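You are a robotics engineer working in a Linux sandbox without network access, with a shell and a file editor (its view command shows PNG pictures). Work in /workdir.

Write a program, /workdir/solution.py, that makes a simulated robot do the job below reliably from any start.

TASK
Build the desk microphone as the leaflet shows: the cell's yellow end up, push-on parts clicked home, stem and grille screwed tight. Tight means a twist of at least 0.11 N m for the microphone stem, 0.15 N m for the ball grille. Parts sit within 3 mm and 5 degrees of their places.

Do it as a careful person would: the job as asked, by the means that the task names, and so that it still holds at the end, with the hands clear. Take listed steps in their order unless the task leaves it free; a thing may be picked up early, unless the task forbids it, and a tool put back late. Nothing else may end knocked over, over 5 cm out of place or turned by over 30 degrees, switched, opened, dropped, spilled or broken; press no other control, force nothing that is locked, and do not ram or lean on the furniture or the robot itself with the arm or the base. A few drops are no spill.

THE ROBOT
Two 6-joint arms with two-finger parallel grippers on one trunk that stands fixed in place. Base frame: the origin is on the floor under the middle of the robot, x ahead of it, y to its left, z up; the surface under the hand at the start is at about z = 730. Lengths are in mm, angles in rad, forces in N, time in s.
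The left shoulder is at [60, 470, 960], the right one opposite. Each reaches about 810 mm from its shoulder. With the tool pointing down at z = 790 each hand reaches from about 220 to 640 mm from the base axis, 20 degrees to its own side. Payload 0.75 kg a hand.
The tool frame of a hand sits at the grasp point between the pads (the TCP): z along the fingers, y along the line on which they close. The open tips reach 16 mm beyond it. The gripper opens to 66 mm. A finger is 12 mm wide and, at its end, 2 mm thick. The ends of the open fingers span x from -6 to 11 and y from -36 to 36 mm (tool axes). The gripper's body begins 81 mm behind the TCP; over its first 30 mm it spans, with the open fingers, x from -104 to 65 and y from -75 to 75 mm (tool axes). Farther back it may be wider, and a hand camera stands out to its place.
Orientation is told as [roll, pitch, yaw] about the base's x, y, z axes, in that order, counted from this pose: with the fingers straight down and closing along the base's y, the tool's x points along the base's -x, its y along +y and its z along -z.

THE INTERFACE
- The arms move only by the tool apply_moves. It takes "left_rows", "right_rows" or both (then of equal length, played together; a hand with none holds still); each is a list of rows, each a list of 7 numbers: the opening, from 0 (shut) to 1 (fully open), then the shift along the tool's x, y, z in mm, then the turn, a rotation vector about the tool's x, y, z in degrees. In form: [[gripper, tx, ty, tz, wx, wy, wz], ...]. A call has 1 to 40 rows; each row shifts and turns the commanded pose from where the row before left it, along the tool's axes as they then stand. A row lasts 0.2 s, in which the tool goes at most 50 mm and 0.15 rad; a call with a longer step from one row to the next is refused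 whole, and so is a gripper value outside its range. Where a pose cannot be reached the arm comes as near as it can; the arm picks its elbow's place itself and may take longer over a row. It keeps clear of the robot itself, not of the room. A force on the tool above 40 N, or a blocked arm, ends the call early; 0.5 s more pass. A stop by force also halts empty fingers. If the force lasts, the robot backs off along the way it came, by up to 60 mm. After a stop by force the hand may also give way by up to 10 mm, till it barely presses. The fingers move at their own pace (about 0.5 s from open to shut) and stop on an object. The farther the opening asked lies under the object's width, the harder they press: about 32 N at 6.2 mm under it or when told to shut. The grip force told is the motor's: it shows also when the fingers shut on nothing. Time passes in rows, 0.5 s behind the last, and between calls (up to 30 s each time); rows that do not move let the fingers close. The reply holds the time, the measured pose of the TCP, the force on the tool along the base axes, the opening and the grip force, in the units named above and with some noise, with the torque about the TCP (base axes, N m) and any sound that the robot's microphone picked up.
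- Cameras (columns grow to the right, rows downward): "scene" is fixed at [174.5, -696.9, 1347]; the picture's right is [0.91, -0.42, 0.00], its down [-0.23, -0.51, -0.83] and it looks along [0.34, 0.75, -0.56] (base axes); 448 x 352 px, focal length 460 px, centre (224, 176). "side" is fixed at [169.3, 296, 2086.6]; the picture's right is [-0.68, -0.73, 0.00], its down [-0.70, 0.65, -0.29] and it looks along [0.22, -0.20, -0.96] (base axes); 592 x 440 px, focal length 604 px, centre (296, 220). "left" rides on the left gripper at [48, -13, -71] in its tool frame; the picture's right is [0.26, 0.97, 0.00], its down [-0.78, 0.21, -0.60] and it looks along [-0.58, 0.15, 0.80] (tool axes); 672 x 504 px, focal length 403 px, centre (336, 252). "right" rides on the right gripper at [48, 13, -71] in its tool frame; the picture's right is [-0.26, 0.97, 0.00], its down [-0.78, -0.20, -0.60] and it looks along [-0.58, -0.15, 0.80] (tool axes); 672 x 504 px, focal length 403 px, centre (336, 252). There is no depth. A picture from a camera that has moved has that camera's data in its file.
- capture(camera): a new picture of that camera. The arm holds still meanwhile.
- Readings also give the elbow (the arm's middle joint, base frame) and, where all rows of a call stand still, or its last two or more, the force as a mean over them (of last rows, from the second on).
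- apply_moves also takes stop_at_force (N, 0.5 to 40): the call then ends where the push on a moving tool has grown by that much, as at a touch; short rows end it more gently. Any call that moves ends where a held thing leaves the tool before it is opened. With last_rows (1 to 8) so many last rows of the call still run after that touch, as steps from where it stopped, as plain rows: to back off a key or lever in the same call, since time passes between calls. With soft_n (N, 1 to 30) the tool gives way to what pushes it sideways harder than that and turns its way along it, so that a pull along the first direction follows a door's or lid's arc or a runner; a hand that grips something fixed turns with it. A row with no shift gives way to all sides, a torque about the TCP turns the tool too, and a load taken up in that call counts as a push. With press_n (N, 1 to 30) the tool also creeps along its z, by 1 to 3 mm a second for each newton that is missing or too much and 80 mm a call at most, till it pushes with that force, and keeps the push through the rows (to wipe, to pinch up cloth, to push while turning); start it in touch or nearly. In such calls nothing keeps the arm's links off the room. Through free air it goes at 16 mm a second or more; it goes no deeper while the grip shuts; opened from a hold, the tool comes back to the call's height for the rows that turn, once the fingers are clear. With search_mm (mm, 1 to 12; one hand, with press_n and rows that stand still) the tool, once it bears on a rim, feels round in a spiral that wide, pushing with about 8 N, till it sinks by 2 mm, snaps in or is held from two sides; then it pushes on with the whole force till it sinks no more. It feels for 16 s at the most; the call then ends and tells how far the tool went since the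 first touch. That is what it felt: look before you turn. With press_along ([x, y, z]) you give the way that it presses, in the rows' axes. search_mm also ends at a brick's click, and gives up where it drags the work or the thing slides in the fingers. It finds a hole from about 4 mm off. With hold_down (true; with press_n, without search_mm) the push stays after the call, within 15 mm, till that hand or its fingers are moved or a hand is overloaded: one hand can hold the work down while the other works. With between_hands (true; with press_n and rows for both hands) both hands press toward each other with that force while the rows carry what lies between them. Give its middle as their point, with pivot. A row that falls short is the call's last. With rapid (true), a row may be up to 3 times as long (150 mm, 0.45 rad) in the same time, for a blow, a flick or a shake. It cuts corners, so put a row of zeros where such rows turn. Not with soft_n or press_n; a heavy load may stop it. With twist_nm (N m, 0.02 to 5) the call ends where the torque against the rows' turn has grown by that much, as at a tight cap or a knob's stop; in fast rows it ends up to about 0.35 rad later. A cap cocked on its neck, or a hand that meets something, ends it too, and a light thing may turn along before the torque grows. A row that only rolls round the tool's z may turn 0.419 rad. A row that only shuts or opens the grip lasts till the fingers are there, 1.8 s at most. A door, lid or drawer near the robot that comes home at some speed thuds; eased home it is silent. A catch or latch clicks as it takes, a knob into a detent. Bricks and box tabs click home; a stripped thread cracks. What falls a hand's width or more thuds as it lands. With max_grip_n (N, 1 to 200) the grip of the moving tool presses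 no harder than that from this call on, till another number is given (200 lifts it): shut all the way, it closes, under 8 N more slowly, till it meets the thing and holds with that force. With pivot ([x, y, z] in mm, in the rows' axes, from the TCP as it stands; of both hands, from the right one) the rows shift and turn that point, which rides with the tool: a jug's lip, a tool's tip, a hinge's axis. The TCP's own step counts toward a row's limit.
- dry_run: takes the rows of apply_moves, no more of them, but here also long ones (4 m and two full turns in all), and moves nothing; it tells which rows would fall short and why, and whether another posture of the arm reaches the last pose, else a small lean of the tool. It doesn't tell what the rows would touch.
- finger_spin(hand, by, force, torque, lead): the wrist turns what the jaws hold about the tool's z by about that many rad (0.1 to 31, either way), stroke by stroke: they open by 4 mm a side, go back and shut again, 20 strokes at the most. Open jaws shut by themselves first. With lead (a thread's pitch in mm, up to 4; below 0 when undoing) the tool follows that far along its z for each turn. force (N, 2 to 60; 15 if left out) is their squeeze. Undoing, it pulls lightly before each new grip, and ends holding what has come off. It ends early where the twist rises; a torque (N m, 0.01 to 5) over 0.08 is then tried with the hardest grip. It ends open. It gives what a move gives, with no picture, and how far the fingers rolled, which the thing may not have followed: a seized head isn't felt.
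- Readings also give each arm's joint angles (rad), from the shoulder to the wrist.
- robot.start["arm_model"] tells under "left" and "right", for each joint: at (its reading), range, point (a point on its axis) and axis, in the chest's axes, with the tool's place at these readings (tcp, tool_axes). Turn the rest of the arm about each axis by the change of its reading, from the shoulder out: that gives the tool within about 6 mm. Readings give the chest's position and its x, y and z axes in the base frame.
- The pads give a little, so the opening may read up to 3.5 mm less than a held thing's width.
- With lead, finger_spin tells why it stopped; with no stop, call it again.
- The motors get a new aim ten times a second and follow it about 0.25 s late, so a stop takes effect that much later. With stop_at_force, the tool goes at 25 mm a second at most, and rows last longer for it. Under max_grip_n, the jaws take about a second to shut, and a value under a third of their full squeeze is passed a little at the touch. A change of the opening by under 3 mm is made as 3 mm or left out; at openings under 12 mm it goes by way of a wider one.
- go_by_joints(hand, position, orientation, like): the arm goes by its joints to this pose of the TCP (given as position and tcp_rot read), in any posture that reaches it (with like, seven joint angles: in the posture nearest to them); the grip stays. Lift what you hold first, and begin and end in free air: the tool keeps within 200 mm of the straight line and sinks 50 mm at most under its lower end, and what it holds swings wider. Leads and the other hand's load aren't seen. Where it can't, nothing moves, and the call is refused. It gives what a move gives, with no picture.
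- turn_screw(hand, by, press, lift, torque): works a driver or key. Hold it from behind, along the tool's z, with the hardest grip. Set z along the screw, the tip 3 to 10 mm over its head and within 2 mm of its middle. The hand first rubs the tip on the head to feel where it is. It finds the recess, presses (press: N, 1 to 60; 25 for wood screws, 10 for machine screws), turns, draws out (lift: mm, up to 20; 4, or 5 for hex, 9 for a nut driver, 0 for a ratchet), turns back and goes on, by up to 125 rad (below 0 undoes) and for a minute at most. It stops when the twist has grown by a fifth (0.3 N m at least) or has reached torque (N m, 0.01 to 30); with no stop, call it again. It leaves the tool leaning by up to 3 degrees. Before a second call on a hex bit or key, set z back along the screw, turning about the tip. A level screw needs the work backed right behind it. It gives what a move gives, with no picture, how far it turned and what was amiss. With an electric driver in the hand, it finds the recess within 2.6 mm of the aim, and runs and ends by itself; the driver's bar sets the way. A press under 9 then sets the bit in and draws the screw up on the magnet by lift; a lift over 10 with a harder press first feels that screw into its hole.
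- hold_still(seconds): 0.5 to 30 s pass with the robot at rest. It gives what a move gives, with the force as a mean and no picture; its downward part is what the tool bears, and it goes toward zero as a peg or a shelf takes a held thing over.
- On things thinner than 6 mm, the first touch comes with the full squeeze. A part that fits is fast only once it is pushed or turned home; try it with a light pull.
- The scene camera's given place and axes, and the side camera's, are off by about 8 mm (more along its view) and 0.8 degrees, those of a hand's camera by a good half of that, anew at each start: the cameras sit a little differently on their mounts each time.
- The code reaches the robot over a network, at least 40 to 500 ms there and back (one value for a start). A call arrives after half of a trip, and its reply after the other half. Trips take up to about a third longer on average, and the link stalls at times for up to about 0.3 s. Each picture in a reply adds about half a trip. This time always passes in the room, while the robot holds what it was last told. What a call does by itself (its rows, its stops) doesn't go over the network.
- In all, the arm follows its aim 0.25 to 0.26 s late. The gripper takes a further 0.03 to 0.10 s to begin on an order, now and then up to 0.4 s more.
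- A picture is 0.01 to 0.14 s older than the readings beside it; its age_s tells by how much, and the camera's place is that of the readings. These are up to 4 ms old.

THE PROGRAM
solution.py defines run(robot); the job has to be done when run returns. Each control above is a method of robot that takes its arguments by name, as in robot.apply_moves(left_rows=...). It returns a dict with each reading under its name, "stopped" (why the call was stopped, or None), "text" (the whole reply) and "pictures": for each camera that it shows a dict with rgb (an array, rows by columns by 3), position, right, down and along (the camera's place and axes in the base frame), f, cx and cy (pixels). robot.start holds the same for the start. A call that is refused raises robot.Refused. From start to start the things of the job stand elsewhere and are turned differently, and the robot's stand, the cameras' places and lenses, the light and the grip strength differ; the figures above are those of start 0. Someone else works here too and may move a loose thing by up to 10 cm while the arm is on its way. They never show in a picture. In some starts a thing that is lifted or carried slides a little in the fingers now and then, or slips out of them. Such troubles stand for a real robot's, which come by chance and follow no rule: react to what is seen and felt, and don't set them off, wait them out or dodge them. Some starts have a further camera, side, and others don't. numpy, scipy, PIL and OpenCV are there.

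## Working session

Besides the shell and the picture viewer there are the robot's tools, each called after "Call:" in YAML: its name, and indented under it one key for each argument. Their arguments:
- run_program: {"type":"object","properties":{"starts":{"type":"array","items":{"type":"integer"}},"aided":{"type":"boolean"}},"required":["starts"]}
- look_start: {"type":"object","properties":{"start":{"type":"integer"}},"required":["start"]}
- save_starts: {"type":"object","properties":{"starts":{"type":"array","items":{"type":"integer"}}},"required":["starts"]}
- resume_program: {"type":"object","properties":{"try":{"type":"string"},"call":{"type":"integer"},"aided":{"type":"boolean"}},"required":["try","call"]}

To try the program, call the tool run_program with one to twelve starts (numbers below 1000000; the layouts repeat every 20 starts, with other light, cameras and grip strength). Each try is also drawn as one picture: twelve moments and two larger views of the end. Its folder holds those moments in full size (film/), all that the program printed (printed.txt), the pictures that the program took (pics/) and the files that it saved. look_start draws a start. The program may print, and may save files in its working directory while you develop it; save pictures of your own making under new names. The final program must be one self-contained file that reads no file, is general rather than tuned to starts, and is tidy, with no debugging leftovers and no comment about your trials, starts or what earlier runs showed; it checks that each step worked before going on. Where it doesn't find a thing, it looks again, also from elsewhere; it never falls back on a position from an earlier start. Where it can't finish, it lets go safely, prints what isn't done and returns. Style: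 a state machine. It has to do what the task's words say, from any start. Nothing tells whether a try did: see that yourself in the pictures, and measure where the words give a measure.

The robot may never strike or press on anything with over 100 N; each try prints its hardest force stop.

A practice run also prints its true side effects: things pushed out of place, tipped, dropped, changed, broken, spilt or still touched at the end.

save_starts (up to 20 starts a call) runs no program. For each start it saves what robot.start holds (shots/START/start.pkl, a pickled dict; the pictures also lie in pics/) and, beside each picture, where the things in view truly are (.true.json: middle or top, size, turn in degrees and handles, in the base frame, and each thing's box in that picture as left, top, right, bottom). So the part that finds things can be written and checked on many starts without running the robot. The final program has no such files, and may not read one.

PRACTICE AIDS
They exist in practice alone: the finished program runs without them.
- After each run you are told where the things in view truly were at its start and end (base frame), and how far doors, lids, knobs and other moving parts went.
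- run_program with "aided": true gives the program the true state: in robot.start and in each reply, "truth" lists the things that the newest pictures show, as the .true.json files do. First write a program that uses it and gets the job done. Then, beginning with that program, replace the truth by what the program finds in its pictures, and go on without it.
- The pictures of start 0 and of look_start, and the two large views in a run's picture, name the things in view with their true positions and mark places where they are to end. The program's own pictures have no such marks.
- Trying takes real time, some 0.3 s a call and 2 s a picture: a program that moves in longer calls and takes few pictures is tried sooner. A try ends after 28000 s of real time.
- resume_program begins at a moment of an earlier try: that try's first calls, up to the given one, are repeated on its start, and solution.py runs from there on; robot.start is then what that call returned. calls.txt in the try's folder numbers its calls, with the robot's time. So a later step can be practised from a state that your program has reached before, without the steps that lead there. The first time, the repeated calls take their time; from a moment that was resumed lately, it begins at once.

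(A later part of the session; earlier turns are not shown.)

```bash
cd /workdir; cat src/e_shapes.py src/f_things.py src/g_search.py | cut -c1-200
```

```text
# ------------------------------------------------------------------ shapes

class Shape:
    """A solid of revolution about z.

    The outline runs from the bottom's middle outward, up and in again.  Each
    (radius, height, material) names the material of the strip that ends there.
    """
    GRAIN, MARGIN = 0.25, 2.0

    def __init__(self, *outline):
        self.outline = np.array([point[:2] for point in outline], float)
        self.materials = np.array([list(MATERIALS).index(point[2]) for point in outline[1:]])
        self.normals = unit(np.diff(self.outline, axis=0)[:, ::-1] * (1, -1))
        self.radius, self.height = self.outline.max(0)
        self.section = np.zeros(self.cell(self.outline.max(0) + self.MARGIN)[::-1], np.uint8)
        cv2.fillPoly(self.section, [self.cell(self.outline)], 1)
        self.section = cv2.erode(self.section, np.ones((5, 5)))

    def cell(self, rz):
        return np.round((rz + (0, self.MARGIN)) / self.GRAIN).astype(np.int32)

    def width(self, height):
        return 2 * self.GRAIN * (np.flatnonzero(self.section[self.cell(vec(0, height))[1]]).max() + 2)

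    def hides(self, points, eye):
        """Whether the solid lies between each point and the eye (all in the shape's axes)."""
        rays, middle = unit(eye - points), UP * self.height / 2
        along = np.sum((middle - points) * rays, -1)
        half = norm(vec(self.radius, self.height / 2)) ** 2 - norm(middle - points) ** 2 + along ** 2
        near = np.flatnonzero(half > 0)
        ends = np.maximum(along[near, None] + np.sqrt(half[near, None]) * (-1, 1), 0)
        steps = ends[:, :1] + np.diff(ends) * np.linspace(0, 1, 40) ** 2
        probes = points[near, None] + rays[near, None] * steps[..., None]
        cells = self.cell(np.stack([norm(probes[..., :2]), probes[..., 2]], -1))
        cells = np.clip(cells, 0, np.array(self.section.shape[::-1]) - 1)
        hidden = np.zeros(len(points), bool)
        hidden[near] = self.section[cells[..., 1], cells[..., 0]].any(1)
        return hidden

    @functools.cache
    def skin(self, count):
        """Points spread evenly over the surface, with their normals and materials."""
        lengths = norm(np.diff(self.outline, axis=0))
        areas = np.pi * lengths * (self.outline[1:, 0] + self.outline[:-1, 0])
        where = np.interp((np.arange(count) + 0.5) / count, np.r_[0, np.cumsum(areas) / areas.sum()],
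                          np.arange(len(self.outline)))
        strip, angle = where.astype(int), np.arange(count) * 2.39996
        rz = self.outline[strip] + np.diff(self.outline, axis=0)[strip] * (where - strip)[:, None]
        return revolve(rz, angle), revolve(self.normals[strip], angle), self.materials[strip]

    def edges(self, eye, spacing):
        """Points on, and directions of, the creases and outlines that face an eye."""
        def facing(strip, rz, angle):
            return np.sum(revolve(self.normals[strip], angle) * (eye - revolve(rz, angle)), -1) > 0

        points, directions = [], []
        for i, (a, b) in enumerate(zip(self.outline, self.outline[1:])):
            j = (i + 1) % len(self.normals)
            angle = np.arange(0, 2 * np.pi, spacing / max(b[0], 0.1)) if b[0] else np.zeros(0)
            sharp = self.normals[i] @ self.normals[j] < 0.75 or self.materials[i] != self.materials[j]
            angle = angle[facing(i, b, angle) * 1 + facing(j, b, angle) == 1 if not sharp
                          else facing(i, b, angle) | facing(j, b, angle)]
            points.append(revolve(b, angle))
            directions.append(revolve(vec(1, 0), angle + np.pi / 2))
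            out, up = self.normals[i]
            cosine = (a[0] - up * (eye[2] - a[1]) / out) / max(norm(eye[:2]), 1e-6) if out > 0 else 2
            if abs(cosine) < 1:
                count = int(norm(b - a) / spacing + 0.7)
                rz = a + (b - a) * (np.arange(count)[:, None] + 0.5) / max(count, 1)
                for angle in bearing(eye) + np.arccos(cosine) * vec(1, -1):
                    points.append(revolve(rz, np.full(count, angle)))
                    directions.append(revolve(unit(b - a), np.full(count, angle)))
        return np.vstack(points), np.vstack(directions)


def revolve(rz, angle):
    r, z = rz[..., 0], rz[..., 1]
    return np.stack([r * np.cos(angle), r * np.sin(angle), z + 0 * angle], -1)


def ball(radius, middle, degrees, material):
    return [(radius * np.cos(a), middle + radius * np.sin(a), material) for a in np.radians(degrees)]


SHAPES = {
    "cap": Shape((0, 0), (4.2, 0, "dark"), (11, 0, "green"), (11, 13.1, "green"), (9.4, 16, "green"),
                 (0, 16, "green")),
    "knob": Shape((0, 0), (10.9, 0, "dark"), (10.3, 13.5, "dark"), (9.3, 16.5, "dark"), (8.5, 17, "dark"),
                  (0, 17, "white")),
    "stem": Shape((0, 0), (10.5, 0, "steel"), (10.5, 60, "steel"), (7.5, 60, "steel"), (7.5, 70.5, "steel"),
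                  (6.2, 72, "steel"), (0, 72, "steel")),
    "barrel": Shape((0, 0), (7.7, 0, "dark"), (13.7, 0, "blue"), (15, 10, "blue"), (16, 60, "blue"),
                    (12.4, 60, "blue"), (12.4, 79, "steel"), (11, 80, "steel"), (9.4, 80, "steel"),
                    (9.4, 86.1, "steel"), (8.7, 87, "steel"), (7.4, 87, "steel"), (0, 87, "dark")),
    "cell": Shape((0, 0), (7, 0, "steel"), (7, 36, "dark"), (7, 48.5, "yellow"), (0, 48.5, "yellow")),
    "ring": Shape((13, 0), (17.4, 0, "orange"), (17.4, 10, "orange"), (13, 10, "orange"), (13, 0, "orange")),
    "capsule": Shape((0, 0), (11.95, 0, "brass"), (11.95, 23.9, "brass"), (10.5, 27, "brass"),
                     (9.7, 27, "brass"), (8.9, 28.9, "dark"), (0, 28.9, "slate")),
    "grille": Shape((0, 0), (17, 0, "steel"), (17, 13.4, "steel"), *ball(24, 31.7, (-33, -18, -4), "mesh"),
                    (24.7, 30, "steel"), (24.7, 33.3, "steel"), *ball(24, 31.7, range(6, 91, 14), "mesh")),
    "base": Shape((0, 0), (70, 0, "dark"), (70, 13, "dark"), (67, 19, "slate"), (59.5, 24, "slate"),
                  (0, 24, "slate")),
    "stud": Shape((0, 0), (4.8, 0, "steel"), (4.8, 10, "steel"), (3.9, 11, "steel"), (3.9, 12, "white"),
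                  (0, 12, "white")),
    "talk post": Shape((0, 0), (4, 0, "steel"), (4, 7, "steel"), (3, 8, "white"), (0, 8, "white")),
    "gain post": Shape((0, 1), (3, 1, "steel"), (3, 10, "steel"), (2, 11, "white"), (0, 11, "white")),
}


# ------------------------------------------------------------------ things

POSTS = {"stud": vec(22, 0, 24), "talk post": vec(-24, -28, 24), "gain post": vec(-24, 28, 24)}


class Thing:
    """A part at a pose: the middle of its bottom, and its axes with z toward its top."""

    def __init__(self, name, pose):
        self.name, self.shape, self.pose = name, SHAPES[name], pose

    def point(self, height):
        return self.pose.p + self.pose.R[:, 2] * height

    @property
    def middle(self):
        return self.point(self.shape.height / 2)

    @property
    def pieces(self):
        p, R = self.pose
        posts = POSTS.items() if self.name == "base" else ()
        return [self] + [Thing(name, Pose(p + R @ place, R)) for name, place in posts]

    def move(self, pivot, motion):
        """Shifts by motion[:3] and turns by motion[3:] about the pivot."""
        R = turn(motion[3:])
        self.pose = Pose(pivot + motion[:3] + R @ (self.pose.p - pivot), R @ self.pose.R)


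def pieces_of(things):
    return [piece for thing in things for piece in thing.pieces]


def in_sight(points, view, things):
    """Which points the view shows, with these things and the fingers in the way."""
    seen = view.shows(view.project(points))
    for piece in pieces_of(things):
        p, R = piece.pose
        seen[seen] = ~piece.shape.hides((points[seen] - p) @ R, (view.eye.p - p) @ R)
    return seen


def edges_in_sight(things, view, others):
    """Points on the things' visible edges, and the edges' normals in the picture (doubled angle)."""
    points, directions = [], []
    for piece in pieces_of(things):
        p, R = piece.pose
        spacing = norm(view.eye.p - piece.middle) / view.focal * np.clip(piece.shape.radius / 3, 2, 8)
        local = piece.shape.edges((view.eye.p - p) @ R, spacing)
        points.append(p + local[0] @ R.T)
        directions.append(local[1] @ R.T)
    points, directions = np.vstack(points), np.vstack(directions)
    seen = in_sight(points, view, [*things, *others])
    du, dv = unit(view.project(points[seen] + directions[seen]) - view.project(points[seen])).T
    return points[seen], np.c_[dv * dv - du * du, -2 * du * dv]


def skin_of(things, count):
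    """About `count` points on each piece: places, normals, materials, and weights that favour small patches."""
    skins = []
    for piece in pieces_of(things):
        points, normals, materials = piece.shape.skin(count if piece in things else count // 5)
        p, R = piece.pose
        skins.append((p + points @ R.T, normals @ R.T, materials, np.bincount(materials)[materials] ** -0.5))
    return [np.concatenate(column) for column in zip(*skins)]


def skin_in_sight(things, view, others):
    points, normals, materials, weights = skin_of(things, 200)
    weights = weights * np.sum(normals * unit(view.eye.p - points), -1)
    seen = weights > 0
    seen[seen] = in_sight(points[seen], view, [*things, *others])
    return points[seen], materials[seen], weights[seen]


Match = namedtuple("Match", "edges colour count")       # shares of edges and colours met, edge points seen


def align(things, views, freedom, others=(), blurs=(4, 2, 1)):
    """Moves the things as one till their edges and colours meet those in the pictures.

    freedom: rows of likely motions, each a shift and a turn about the first thing's middle.
    """
    def local(points):
        return (points - pivot - (best @ freedom)[:3]) @ turn((best @ freedom)[3:])

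    random, pivot, starts = np.random.default_rng(0), things[0].middle, [thing.pose for thing in things]
    best, spread = np.zeros(len(freedom)), np.eye(len(freedom))
    for blur in blurs:
        sights = [(view, *edges_in_sight(things, view, others), *skin_in_sight(things, view, others)) for view in views]
        sights = [(view, local(rim), normals, local(skin), materials, weights)
                  for view, rim, normals, skin, materials, weights in sights if len(rim) and len(skin)]
        count, weight = sum(len(sight[1]) for sight in sights), sum(sight[5].sum() for sight in sights)
        if count < 15:
            return Match(0.0, 0.0, count)
        for _ in range(5):
            trials = np.vstack([best, random.multivariate_normal(best, spread, 50 * len(best))])
            motions = trials @ freedom
            turns = Rotation.from_rotvec(motions[:, 3:]).as_matrix().transpose(0, 2, 1)
            shifts, edges, colour = (pivot + motions[:, :3])[:, None], 0, 0
            for view, rim, normals, skin, materials, weights in sights:
                field = sample(view.edge_field(blur), view.project(rim @ turns + shifts))
                edges = edges + np.einsum("tnc,nc->t", field, normals) / count
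                colour = colour + view.likeness(view.project(skin @ turns + shifts), materials) @ weights / weight
            merit = min(0.5 * count, 100) * (edges + 0.7 * colour) - 0.5 * norm(trials) ** 2
            order = np.argsort(-merit)[:8 * len(best)]
            best, match = trials[order[0]], Match(edges[order[0]], colour[order[0]], count)
            spread = (trials[order] - best).T @ (trials[order] - best) / len(order)
        spread = spread * 4 + np.eye(len(best)) * 0.002
        for thing, start in zip(things, starts):
            thing.pose = start
            thing.move(pivot, best @ freedom)
    return match


# ------------------------------------------------------------------ search

TRUNK_FRONT, TRUNK_LEVELS = 175.0, (780.0, 800.0, 820.0, 842.0)
LEAST_MERIT = {"base": 0.25, "cap": 0.22, "knob": 0.25, "stem": 0.12, "barrel": 0.13,
               "cell": 0.22, "ring": 0.22, "capsule": 0.17, "grille": 0.12}
GRID_STEP = 4.0
GRID = np.stack(np.meshgrid(np.arange(160, 720, GRID_STEP), np.arange(-600, 600, GRID_STEP), indexing="ij"), -1)


def grid_cell(points):
    cells = np.round((points[..., :2] - GRID[0, 0]) / GRID_STEP).astype(int)
    return tuple(np.moveaxis(np.clip(cells, 0, np.array(GRID.shape[:2]) - 1), -1, 0))


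def lifted(places, z):
    return np.concatenate([places[..., :2], np.broadcast_to(z, places.shape[:-1])[..., None]], -1)


def seen_as(materials, views, points):
    """For each view: whether it shows these points in the colour of one of the materials."""
    pixels = [view.project(points) for view in views]
    return np.array([view.shows(uv) & (np.max([view.likeness(uv, m) for m in materials], 0) > 0.5)
                     for view, uv in zip(views, pixels)])


class Board:
    """What stays put: the mat's outline, the wooden fittings on it, the leaflet and the robot's trunk."""

    def __init__(self, views, leaflet):
        self.leaflet = leaflet
        bare = cv2.morphologyEx(seen_as([MAT], views, lifted(GRID, BOARD_Z)).any(0).astype(np.uint8),
                                cv2.MORPH_OPEN, np.ones((2, 2)), anchor=(0, 0))
        _, labels, areas, _ = cv2.connectedComponentsWithStats(cv2.dilate(bare, np.ones((5, 5))))
        mat = (bare > 0) & (labels == 1 + np.argmax(areas[1:, cv2.CC_STAT_AREA]))
        inside = cv2.fillConvexPoly(bare * 0, cv2.convexHull(cv2.findNonZero(mat.astype(np.uint8))), 1)
        self.inset = GRID_STEP * (cv2.distanceTransform(inside, cv2.DIST_L2, 5)
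                                  - cv2.distanceTransform(1 - inside, cv2.DIST_L2, 5))
        places = GRID[(self.inset > 12) & ~mat & ~self.behind_leaflet(GRID, 15)]
        columns = lifted(places[:, None] + np.zeros((8, 1)), BOARD_Z + 4.0 * np.arange(8))
        solid = np.cumprod(~seen_as([MAT], views, columns).any(0), 1) > 0
        wooden = seen_as([WOOD], views, columns[:, 1]).sum(0) > seen_as(range(2, 12), views, columns[:, 1]).sum(0)
        self.fittings = columns[wooden][solid[wooden]]
        sheet = np.stack(np.meshgrid(np.arange(-225, 226, 15) - leaflet[1], np.arange(0, 301, 15)), -1).reshape(-1, 2)
        trunk = list(itertools.product([TRUNK_FRONT], range(-600, 601, 15), TRUNK_LEVELS))
        self.points = np.vstack([self.fittings, sheet_points(leaflet[0], sheet), trunk])

    def behind_leaflet(self, points, margin):
        offset = points[..., :2] - self.leaflet
        return (offset[..., 0] > -margin) & (np.abs(offset[..., 1]) < LEAFLET_SIZE[0] / 2 + margin)

    def level(self, points):
        return np.where(self.inset[grid_cell(points)] > -2 * GRID_STEP, BOARD_Z, TABLE_Z)


def attitudes(name):
    """The ways a part can rest: its axes, and the height of its middle over the ground."""
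    shape, lying = SHAPES[name], np.radians(76 if name == "grille" else 90)
    tilts = {"base": [0], "ring": [0], "cap": [0, lying, np.pi], "knob": [0, lying, np.pi],
             "capsule": [0, lying, np.pi]}.get(name, [0, lying])
    for tilt in tilts:
        lift = np.max((shape.outline - (0, shape.height / 2)) @ (np.sin(tilt), -np.cos(tilt)))
        for yaw in np.radians(range(0, 360, 15)) if tilt == lying else [0]:
            yield rot_z(yaw) @ rot_y(tilt), lift


def resting_freedom(thing, shift, rise):
    """The likely errors in the pose of a thing that rests on something level."""
    freedom, axis = np.diag(vec(shift, shift, rise, 0, 0, shift / 30)), thing.pose.R[:, 2]
    if abs(axis[2]) < 0.5:
        freedom[3, 3:] = np.cross(UP, axis) * (0.1 if thing.name == "grille" else 0.01)
        return freedom[[0, 1, 2, 3, 5]]
    return freedom[[0, 1, 2, 5] if thing.name == "base" else [0, 1, 2]]


def merit(match):
    return match.edges * match.colour * match.count / (match.count + 30)


def candidates(name, views, grounds):
    """The poses, at these points of the ground, in which the part's colours stand out best."""
    shape, found = SHAPES[name], []
    points, normals, materials = shape.skin(70)
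    weights = np.bincount(materials)[materials] ** -0.5
    for R, lift in attitudes(name):
        middles, sums = grounds + UP * lift, np.zeros((2, 2, len(grounds)))
        for view in views:
            near = np.flatnonzero((np.abs(view.project(middles) - view.centre) < view.centre + 40).all(-1))
            facing = unit(view.eye.p - middles[near]) @ R @ normals.T
            for tally, push, weight in zip(sums, (0, 6), (facing, 0.35 - np.abs(facing))):
                place, point = np.nonzero(weight > 0)
                uv = view.project(middles[near[place]] + ((points + normals * push - UP * shape.height / 2) @ R.T)[point])
                weight = weight[place, point] * weights[point] * view.shows(uv)
                tally += [np.bincount(near[place], w, len(grounds))
                          for w in (weight * view.likeness(uv, materials[point]), weight)]
        inside, around = sums[:, 0] / (sums[:, 1] + vec(0.05, 0.002)[:, None] * weights.sum())
        score = inside - 0.7 * around + 0.1 * (R[2, 2] > 0.9)
        found += [(score[i], middles[i], R) for i in np.argsort(-score)[:60] if score[i] > 0.2]
    chosen = []
    for _, middle, R in sorted(found, key=lambda entry: -entry[0]):
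        if all(norm(middle - other.middle) > shape.radius or R[:, 2] @ other.pose.R[:, 2] < 0.8 for other in chosen):
            chosen.append(Thing(name, Pose(middle - R[:, 2] * shape.height / 2, R)))
            yield chosen[-1]


def turn_to_match(things, views, pivot):
    """Turns the base, with what is fitted on it, about a point till its colours are met best."""
    def colour(yaw):
        for thing, start in zip(things, starts):
            thing.pose = start
            thing.move(pivot, vec(0, 0, 0, 0, 0, yaw))
        skins = [(view, *skin_in_sight(things, view, [])) for view in views]
        return sum(view.likeness(view.project(points), materials) @ weights
                   for view, points, materials, weights in skins) / (sum(skin[3].sum() for skin in skins) + 1e-6)

    starts = [thing.pose for thing in things]
    colour(max(np.radians(range(0, 360, 5)), key=colour))


def likely_grounds(name, views, board, others):
    """The points of the mat, the table or the base over which the part's colours show."""
    grounds = lifted(GRID, board.level(GRID))
    shape, front = SHAPES[name], GRID[board.inset > 0, 0].min()
    for other in others:
        gap = norm((grounds - other.middle)[..., :2]) - other.shape.radius
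        if other.name == "base":
            grounds[gap < -5, 2] = other.point(other.shape.height)[2]
        else:
            grounds[gap < 0, 2] = 0
    own = seen_as(set(shape.materials), views, grounds + UP * min(shape.radius, shape.height) * 0.8).sum(0)
    shown = np.sum([view.shows(view.project(grounds)) for view in views], 0)
    likely = cv2.dilate((3 * own > shown).astype(np.uint8), np.ones((9, 9) if name == "ring" else (3, 3))) > 0
    likely &= ~board.behind_leaflet(GRID, 0) & (board.inset > -130) & (GRID[..., 0] > front - 25)
    return grounds[likely & (grounds[..., 2] > 0)]


def search(name, views, board, others, guess=None, reach=np.inf):
    """Looks for a resting part, within reach of where it is guessed to be; None if nothing matches."""
    def rate(thing, shift, blurs):
        if name == "base":
            turn_to_match([thing], views, thing.middle)
        match = align([thing], views, resting_freedom(thing, shift, 2), others, blurs)
        return merit(match) * (1 + 0.15 * thing.pose.R[2, 2])

    grounds = likely_grounds(name, views, board, others)
    if guess:
        grounds = grounds[norm((grounds - guess.middle)[:, :2]) < reach]
    things = list(itertools.islice(candidates(name, views, grounds), 2 if name == "base" else 6))
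    things += [Thing(name, guess.pose)] if guess else []
    things = sorted(things, key=lambda thing: -rate(thing, 3, (3, 1.5)))[:2]
    if things and abs(things[0].pose.R[2, 2]) < 0.5:
        things.append(Thing(name, things[0].pose))
        things[-1].move(things[-1].middle, vec(0, 0, 0, 0, 0, np.pi))
    rating, best = max(((rate(thing, 1.5, (2, 1)), thing) for thing in things),
                       key=lambda entry: entry[0], default=(0, None))
    return best if rating > LEAST_MERIT[name] else None
```

```bash
cd /workdir; cat src/h_space.py src/i_plan.py
```

```text
# -------------------------------------------------------------- free space

FOREARM_RADIUS = 45.0
PARK = (250, 420, 1020, 0, 0, -15)


def left_or_mirrored(arm, x, y, z, roll, pitch, yaw):
    """The joints for a TCP pose given for the left arm, which the right one mirrors."""
    mirror = -arm.chain.sign
    return arm.chain.joints(vec(x, mirror * y, z), tool_axes(mirror * roll, pitch, mirror * yaw))


def segment_distance(points, a, b):
    share = np.sum((points - a) * (b - a), -1) / (norm(b - a) ** 2 + 1e-9)
    return norm(points - a - np.clip(share, 0, 1)[..., None] * (b - a))


def hand_corners(opening):
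    """The corners of convex solids that enclose the fingers, the camera, the gripper's two parts and the wrist."""
    fingers = np.vstack([finger_corners(opening, depth) * (1, side, 1) for depth in (0, 97) for side in (1, -1)])
    boxes = (((28, 68), (-34, 34), (-95, -57)), ((-36, 32), (-76, 76), (-125, -81)),
             ((-104, -30), (-38, 38), (-145, -92)), ((-45, 45), (-45, 45), (-240, -125)))
    return [fingers, *(np.array(list(itertools.product(*box)), float) for box in boxes)]


def prism_corners(thing):
    ends = [revolve(vec(thing.shape.radius * 1.05, z), np.arange(8) * np.pi / 4) for z in (0, thing.shape.height)]
    return thing.pose.p + np.vstack(ends) @ thing.pose.R.T


def arm_points(arm, rolls=(0,)):
    """Points on an arm's hand, at these further rolls of the wrist, and on its forearm."""
    (p, R), joints, _ = arm.chain.links(arm.q)
    hand = np.vstack([np.linspace(a, b, 4) for corners in hand_corners(arm.width)
                      for a, b in itertools.combinations(corners[ConvexHull(corners).vertices], 2)])
    forearm = np.linspace(joints[2], joints[3], 10)[:, None] + FOREARM_RADIUS * np.vstack([np.eye(3), -np.eye(3)])
    return np.vstack([*(p + hand @ (R @ rot_z(roll)).T for roll in rolls), *forearm])


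def descent(point, R, height=40):
    """The poses at both ends of a way straight down onto a point."""
    return [Pose(point, R), Pose(point + UP * height, R)]


def strain(q):
    """How badly a posture lends itself to fine steering."""
    if not within_limits(q, 0.2) or q[2] < 0.7 or q[4] < 0.3:
        return np.inf
    return 6 * max(0, 1.2 - q[2]) ** 2 + 4 * max(0, 0.8 - q[4]) ** 2 + 0.15 * q[3] ** 2 + 0.03 * q[5] ** 2


class Space:
    """The room that an arm has among some points, at an opening of its fingers and with what they hold."""

    def __init__(self, chain, points, opening, held=None):
        self.chain, self.points = chain, points
        self.corners = hand_corners(opening) + ([prism_corners(held)] if held else [])
        self.planes = [np.unique(ConvexHull(corners).equations.round(5), axis=0) for corners in self.corners]

    def clearance(self, q, skim=0.0):
        """The least gap; the fingers and what they hold may be nearer to the mat by `skim`."""
        (p, R), joints, _ = self.chain.links(q)
        local = (self.points - p) @ R
        local = local[norm(local + 70 * UP) < 240]
        gaps = [np.min(np.max(local @ planes[:, :3].T + planes[:, 3], 1), initial=99) for planes in self.planes]
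        heights = [p[2] + np.min(corners @ R[2]) - BOARD_Z + allowance
                   for corners, allowance in zip(self.corners, (skim, 0, 0, 0, 0, skim))]
        return min(*gaps, *heights, segment_distance(self.points, joints[2], joints[3]).min() - FOREARM_RADIUS)

    def posture(self, poses, tip, yaws=range(0, 360, 15)):
        """The least cost of putting the tip at all these poses, turned by one yaw, and the first one's axes."""
        options = []
        for yaw in map(rot_z, np.radians(yaws)):
            postures = [self.chain.joints(p - yaw @ R @ tip, yaw @ R) for p, R in poses]
            options.append((max(map(strain, postures)), yaw @ poses[0].R, postures))
        best = (np.inf, poses[0].R)
        for cost, axes, postures in sorted(options, key=lambda option: option[0]):
            if cost >= best[0]:
                break
            gap = min(self.clearance(q, 35) for q in postures)
            cost += 3 * max(0, 1 - gap / 25) ** 2 if gap > 3 else np.inf
            best = min(best, (cost, axes), key=lambda option: option[0])
        return best

    def raised(self, q, height):
        """The posture with the same tool axes higher up, drawn toward the shoulder if need be."""
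        p, R = self.chain.tool(q)
        for pull in range(0, 200, 20):
            higher = self.chain.joints(p + UP * height + pull * unit(at_height(self.chain.shoulder - p, 0)), R)
            if within_limits(higher, 0.05) and higher[2] > min(q[2], 0.7) - 0.05 and norm(higher - q) < 1.5:
                return higher
        return q

    def route(self, start, end, park):
        """Joint stops of the shortest way, of a few raised ones, that keeps its distance."""
        def shortfall(stops):
            worst = 0.0
            for a, b in zip([start, *stops], stops):
                for q in np.linspace(a, b, int(np.abs(b - a) @ vec(22, 22, 16, 9, 9, 5)) + 2)[1:]:
                    p = self.chain.tool(q).p
                    wanted = min(30, *(gap + norm(p - place) / 4 for gap, place in ends)) - 5
                    worst = max(worst, wanted - self.clearance(q))
                    if worst > least:
                        return worst
            return worst

        ends = [(self.clearance(q), self.chain.tool(q).p) for q in (start, end)]
        least, best = 12.0, None
        for via in ([], [park]):
            for up, down in sorted(itertools.product((0, 50, 110, 180), repeat=2), key=sum):
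                stops = [self.raised(start, up)] * (up > 0) + via + [self.raised(end, down)] * (down > 0) + [end]
                lack = shortfall(stops)
                if lack <= 0:
                    return stops
                if lack < least:
                    least, best = lack, stops
        if best is None:
            raise Trouble(f"the {self.chain.side} arm has no clear way")
        return best


# ---------------------------------------------------------------- planning

# The parts in the leaflet's order.  Levels are those of a part's bottom over its carrier's: where
# it meets the carrier, where it rests once it is led in, and where it is home.  Grips are heights
# on the part, for taking it standing and lying; the finger ends go past them by `bite`.  `slant`
# is the most, in degrees, that the hand may lean while it fits the part.
Part = namedtuple("Part", "carrier place meets rests home grips bite slant fixing")
PARTS = {
    "cap": Part("base", POSTS["talk post"][:2], 32.0, 26.0, 25.0, (9, 9), 5, 52, "click"),
    "knob": Part("base", POSTS["gain post"][:2], 35.3, 26.8, 25.5, (9, 9), 5, 52, "click"),
    "stem": Part("base", POSTS["stud"][:2], 36.0, 29.0, 24.0, (51, 52), 6, 6, "screw"),
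    "barrel": Part("stem", (0, 0), 72.0, 65.0, 60.0, (69, 53), 5, 6, "click"),
    "cell": Part("barrel", (0, 0), 87.0, 58.0, 44.0, (37, 38), 4, 52, "drop"),
    "ring": Part("barrel", (0, 0), 94.0, 60.0, 60.0, (7, 7), 3.5, 37, "drop"),
    "capsule": Part("barrel", (0, 0), 94.0, 81.5, 81.0, (16, 15), 5, 52, "click"),
    "grille": Part("barrel", (0, 0), 109.5, 74.2, 70.0, (31.7, 31.7), 7, 52, "screw"),
}
BASE_RADIUS, FINGER_ROOM = SHAPES["base"].radius, 16.0
LEANS = (0, -15, -25, -35, 20)           # degrees of pitch; below 0 the camera's side is the lower one

Grasp = namedtuple("Grasp", "cost arm point R tip opening")
Place = namedtuple("Place", "cost kind point R")         # where the grip goes: "seat", "stand" or "lay"
NOWHERE = Place(np.inf, None, None, None)


def cheapest(options, default=None):
    return min((option for option in options if option.cost < np.inf), key=lambda o: o.cost, default=default)


def slant(held):
    """How far, in degrees, the hand leans when the thing in it is upright."""
    return np.degrees(np.arccos(np.clip(-held.pose.R[2, 2], -1, 1)))


def righting(held, direction=UP):
    """Tool axes, of yaw zero, that point the held thing's top in a direction."""
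    return swing(DOWNWARD @ held.pose.R[:, 2], direction) @ DOWNWARD


class World:
    """Where things are, and what follows from that for grasps, places and ways."""

    def __init__(self, arms, board):
        self.arms, self.board = arms, board
        self.things, self.fitted, self.berth, self.builder = {}, ["base"], None, None

    @property
    def assembly(self):
        return [self.things[name] for name in self.fitted]

    @property
    def stud(self):
        return self.things["base"].pieces[1].pose.p

    def besides(self, *names):
        return [thing for name, thing in self.things.items() if name not in names]

    def partner(self, arm):
        return self.arms[1 - self.arms.index(arm)]

    def seat(self, name, level):
        """The pose of a part that is at this level over its place."""
        part = PARTS[name]
        return placed(self.things[part.carrier].pose, Pose(vec(*part.place, level), np.eye(3)))

    def mount(self, name):
        self.things[name] = Thing(name, self.seat(name, PARTS[name].home))
        self.fitted = self.fitted + [name] * (name not in self.fitted)

    def unmount(self, name):
        del self.things[name]
        self.fitted = self.fitted[:-1]

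    def straighten(self):
        """Puts all fitted parts exactly at their places on the base."""
        for name in self.fitted[1:]:
            self.mount(name)

    def shift_assembly(self, shift):
        for thing in self.assembly:
            thing.pose = Pose(thing.pose.p + at_height(shift, 0), thing.pose.R)

    def foreseen(self, name):
        """The world as it will be when this part's turn has come."""
        world = copy.copy(self)
        world.things = {key: Thing(key, thing.pose) for key, thing in self.things.items()}
        world.shift_assembly(self.berth - self.stud)
        for earlier in itertools.takewhile(lambda other: other != name, PARTS):
            if earlier not in world.fitted:
                world.mount(earlier)
        return world

    def points(self, *without, axis=None):
        """Points on all obstacles, leaving out the named things and what lies about an upright axis."""
        clouds = [skin_of([thing], 400 if thing.name == "base" else 100)[0] for thing in self.besides(*without)]
        points = np.vstack([self.board.points, *clouds])
        return points if axis is None else points[norm((points - axis)[:, :2]) > 30]

    def space(self, arm, **leaving_out):
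        points = np.vstack([self.points(**leaving_out), arm_points(self.partner(arm))])
        return Space(arm.chain, points, arm.width, arm.held)

    def reach(self, points, tip, opening, arms, leans=LEANS, without=()):
        """The best way for an empty hand to put its tip at all these points, with the same axes."""
        obstacles, options = self.points(*without, axis=points[0]), []
        for arm, lean in itertools.product(arms, leans):
            poses = [pose for point in points for pose in descent(point, tool_axes(pitch=lean), 25)]
            cost, R = Space(arm.chain, obstacles, opening).posture(poses, tip)
            radial = abs(unit(points[-1] - points[0]) @ unit(at_height(points[0] - arm.chain.shoulder, 0)))
            options.append(Grasp(cost + 0.4 * (lean / 35) ** 2 - radial, arm, points[0], R, tip, opening))
        if cheapest(options) is None:
            raise Trouble("the work is out of the hand's reach")
        return cheapest(options)

    def grasps(self, thing):
        """The ways to take a thing: for each arm and lean, the best yaw."""
        part, axis, points = PARTS[thing.name], thing.pose.R[:, 2], self.points(thing.name)
        lying = abs(axis[2]) < 0.5
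        point = thing.point(part.grips[int(lying)])
        room = point[2] - prism_corners(thing)[:, 2].min()
        leans = (19, 28, 40, -40, 0) if lying else LEANS if axis[2] > 0 else (40, -40)
        for arm, lean, spare in itertools.product(self.arms, leans, (FINGER_ROOM, 9)):
            opening = min(2 * thing.shape.radius + spare, FULL_OPENING)
            space, angle = Space(arm.chain, points, opening), np.radians(lean)
            bite = min(part.bite, (room - 1.5 - 5 * abs(np.sin(angle))) / np.cos(angle))
            tip = vec(0.5 if part.fixing == "screw" and not lying else 3, 0, FINGER_END - bite)
            for yaws in ([[np.degrees(bearing(axis * end))] for end in (1, -1)] if lying else [range(0, 360, 15)]):
                cost, R = space.posture(descent(point, tool_axes(pitch=lean)), tip, yaws)
                yield Grasp(cost + 0.4 * (lean / 35) ** 2 + 0.1 * (FINGER_ROOM - spare), arm, point, R, tip, opening)

    def plan(self, thing, kinds=("seat", "stand", "lay")):
        """The grasp that gets a thing furthest along, with the whole cost; None if there is none."""
        best, sequels = None, {}
        for grasp in sorted(self.grasps(thing), key=lambda grasp: grasp.cost):
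            limit = best.cost if best else np.inf
            if grasp.cost >= limit:
                break
            held = Thing(thing.name, relative(Pose(grasp.point - grasp.R @ grasp.tip, grasp.R), thing.pose))
            place = self.destination(grasp.arm, held, grasp.tip, kinds, limit - grasp.cost, sequels)
            best = cheapest([grasp._replace(cost=grasp.cost + place.cost), *filter(None, [best])])
        return best

    def destination(self, arm, held, tip, kinds, limit=np.inf, sequels=None):
        """The best place for a thing held at `tip`: its seat, or a spot to take it from anew."""
        name, part, shape = held.name, PARTS[held.name], held.shape
        grip, opening = (tip - held.pose.p) @ held.pose.R[:, 2], min(2 * shape.radius + FINGER_ROOM, FULL_OPENING)
        best, sequels = NOWHERE, {} if sequels is None else sequels
        if "seat" in kinds and slant(held) < part.slant:
            point = self.seat(name, part.rests + grip).p
            space = Space(arm.chain, self.points(name, axis=point), opening)
            cost, R = space.posture(descent(point, righting(held), part.meets - part.rests + 10), tip)
            best = Place(cost, "seat", point, R)
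        axis = DOWNWARD @ held.pose.R[:, 2]
        level = vec(np.copysign(0.97, axis[0]), 0, np.clip(axis[2], -0.26, 0.26) * (axis[2] < -0.7))
        for kind, penalty, direction, height in (("stand", 3, UP, grip), ("lay", 12, unit(level), shape.radius + 2)):
            if kind not in kinds or axis @ direction < 0.3 or min(best.cost, limit) < penalty:
                continue
            space = Space(arm.chain, self.points(name), opening)
            for nuisance, spot in self.spots(arm, held):
                if penalty + nuisance >= min(best.cost, limit):
                    break
                poses = descent(spot + UP * height, righting(held, direction))
                if kind == "lay":
                    poses.append(Pose(poses[1].p, tool_axes(pitch=35, yaw=np.degrees(bearing(direction)))))
                cost, R = space.posture(poses, tip)
                cost += penalty + nuisance
                if kind == "stand" and cost < min(best.cost, limit):
                    if tuple(spot) not in sequels:
                        sequels[tuple(spot)] = self.foreseen(name).plan(Thing(name, Pose(spot, np.eye(3))), ["seat"])
                    cost += sequels[tuple(spot)].cost if sequels[tuple(spot)] else np.inf
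                best = cheapest([best, Place(cost, kind, spot + UP * height, R)], NOWHERE)
        return best

    def spots(self, arm, thing):
        """Free places on the mat, well apart, with the nuisance of using each, least first."""
        places, base = GRID[::3, ::3][self.board.inset[::3, ::3] > 35], self.things["base"].pose.p[:2]
        gap = cKDTree(self.points(thing.name)[:, :2]).query(places)[0] - thing.shape.radius
        lane = segment_distance(places, base, base + (self.berth - self.stud)[:2]) - thing.shape.radius
        own, builder = (norm(places - one.chain.shoulder[:2]) for one in (arm, self.builder))
        fitter = builder if PARTS[thing.name].slant < 10 else np.minimum(own, builder)
        apart = norm(places - self.berth[:2])
        nuisance = (np.maximum(0, 80 - gap) / 40) ** 2 + np.abs(apart - 170) / 150 \
            + np.maximum(0, own - 520) / 150 + np.maximum(0, fitter - 480) / 50
        usable, chosen = (gap > 25) & (lane > BASE_RADIUS + 28) & (apart > 115), []
        for i in sorted(np.flatnonzero(usable), key=lambda i: nuisance[i]):
            if len(chosen) < 24 and all(norm(places[i] - spot[:2]) > 45 for _, spot in chosen):
                chosen.append((nuisance[i], at_height(places[i], BOARD_Z)))
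        return chosen

    def in_lane(self, points, shifts):
        """For each shift of the base, whether it would come near any of these points."""
        base, points = self.things["base"].pose.p[:2], points[:, None, :2]
        near = segment_distance(points, base, base + shifts[:, :2]) < BASE_RADIUS + 20
        return (near & (np.sum((points - base) * shifts[:, :2], -1) > 0)).any(0)

    def choose_berth(self):
        """Where the stud is to be, so that the builder's hand can stand upright over it and the other can help."""
        self.builder = min(self.arms, key=lambda arm: sum(norm(self.things[name].middle - arm.chain.shoulder)
                                                          for name in ("stem", "barrel")))
        centres = GRID[::2, ::2][(self.board.inset[::2, ::2] >= BASE_RADIUS) & (GRID[::2, ::2, 0] > TRUNK_FRONT + 85)]
        shifts = np.vstack([np.zeros(2), centres - self.things["base"].pose.p[:2]])
        studs = self.stud[:2] + shifts
        near, far = (norm(studs - arm.chain.shoulder[:2]) for arm in (self.builder, self.partner(self.builder)))
        shifts, studs, near, far = (values[(near < 525) & (far < 660)] for values in (shifts, studs, near, far))
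        cost = np.maximum(0, near - 495) / 25 + np.maximum(0, far - 540) / 60 + norm(shifts) / 300
        cost += np.where(self.in_lane(self.board.fittings, shifts), np.inf, 0.5 * (norm(shifts) > 0))
        for thing in self.besides(*self.fitted):
            cost += 1.5 * self.in_lane(skin_of([thing], 60)[0], shifts)
            cost += np.clip((130 - norm(studs - thing.middle[:2])) / 60, 0, 0.5)
        if not np.isfinite(cost).any():
            raise Trouble("there is no place for the base within reach of both hands")
        self.berth = at_height(studs[np.argmin(cost)], self.stud[2])

    def blocker(self):
        """A loose part that is in the base's way, or could not be taken once the base is at its berth."""
        for thing in sorted(self.besides(*self.fitted), key=lambda thing: list(PARTS).index(thing.name)):
            crowded = norm((thing.middle - self.berth)[:2]) < 160
            if (self.in_lane(skin_of([thing], 60)[0], (self.berth - self.stud)[None])[0]
                    or crowded and self.foreseen(thing.name).plan(thing) is None):
                return thing.name
        return None
```

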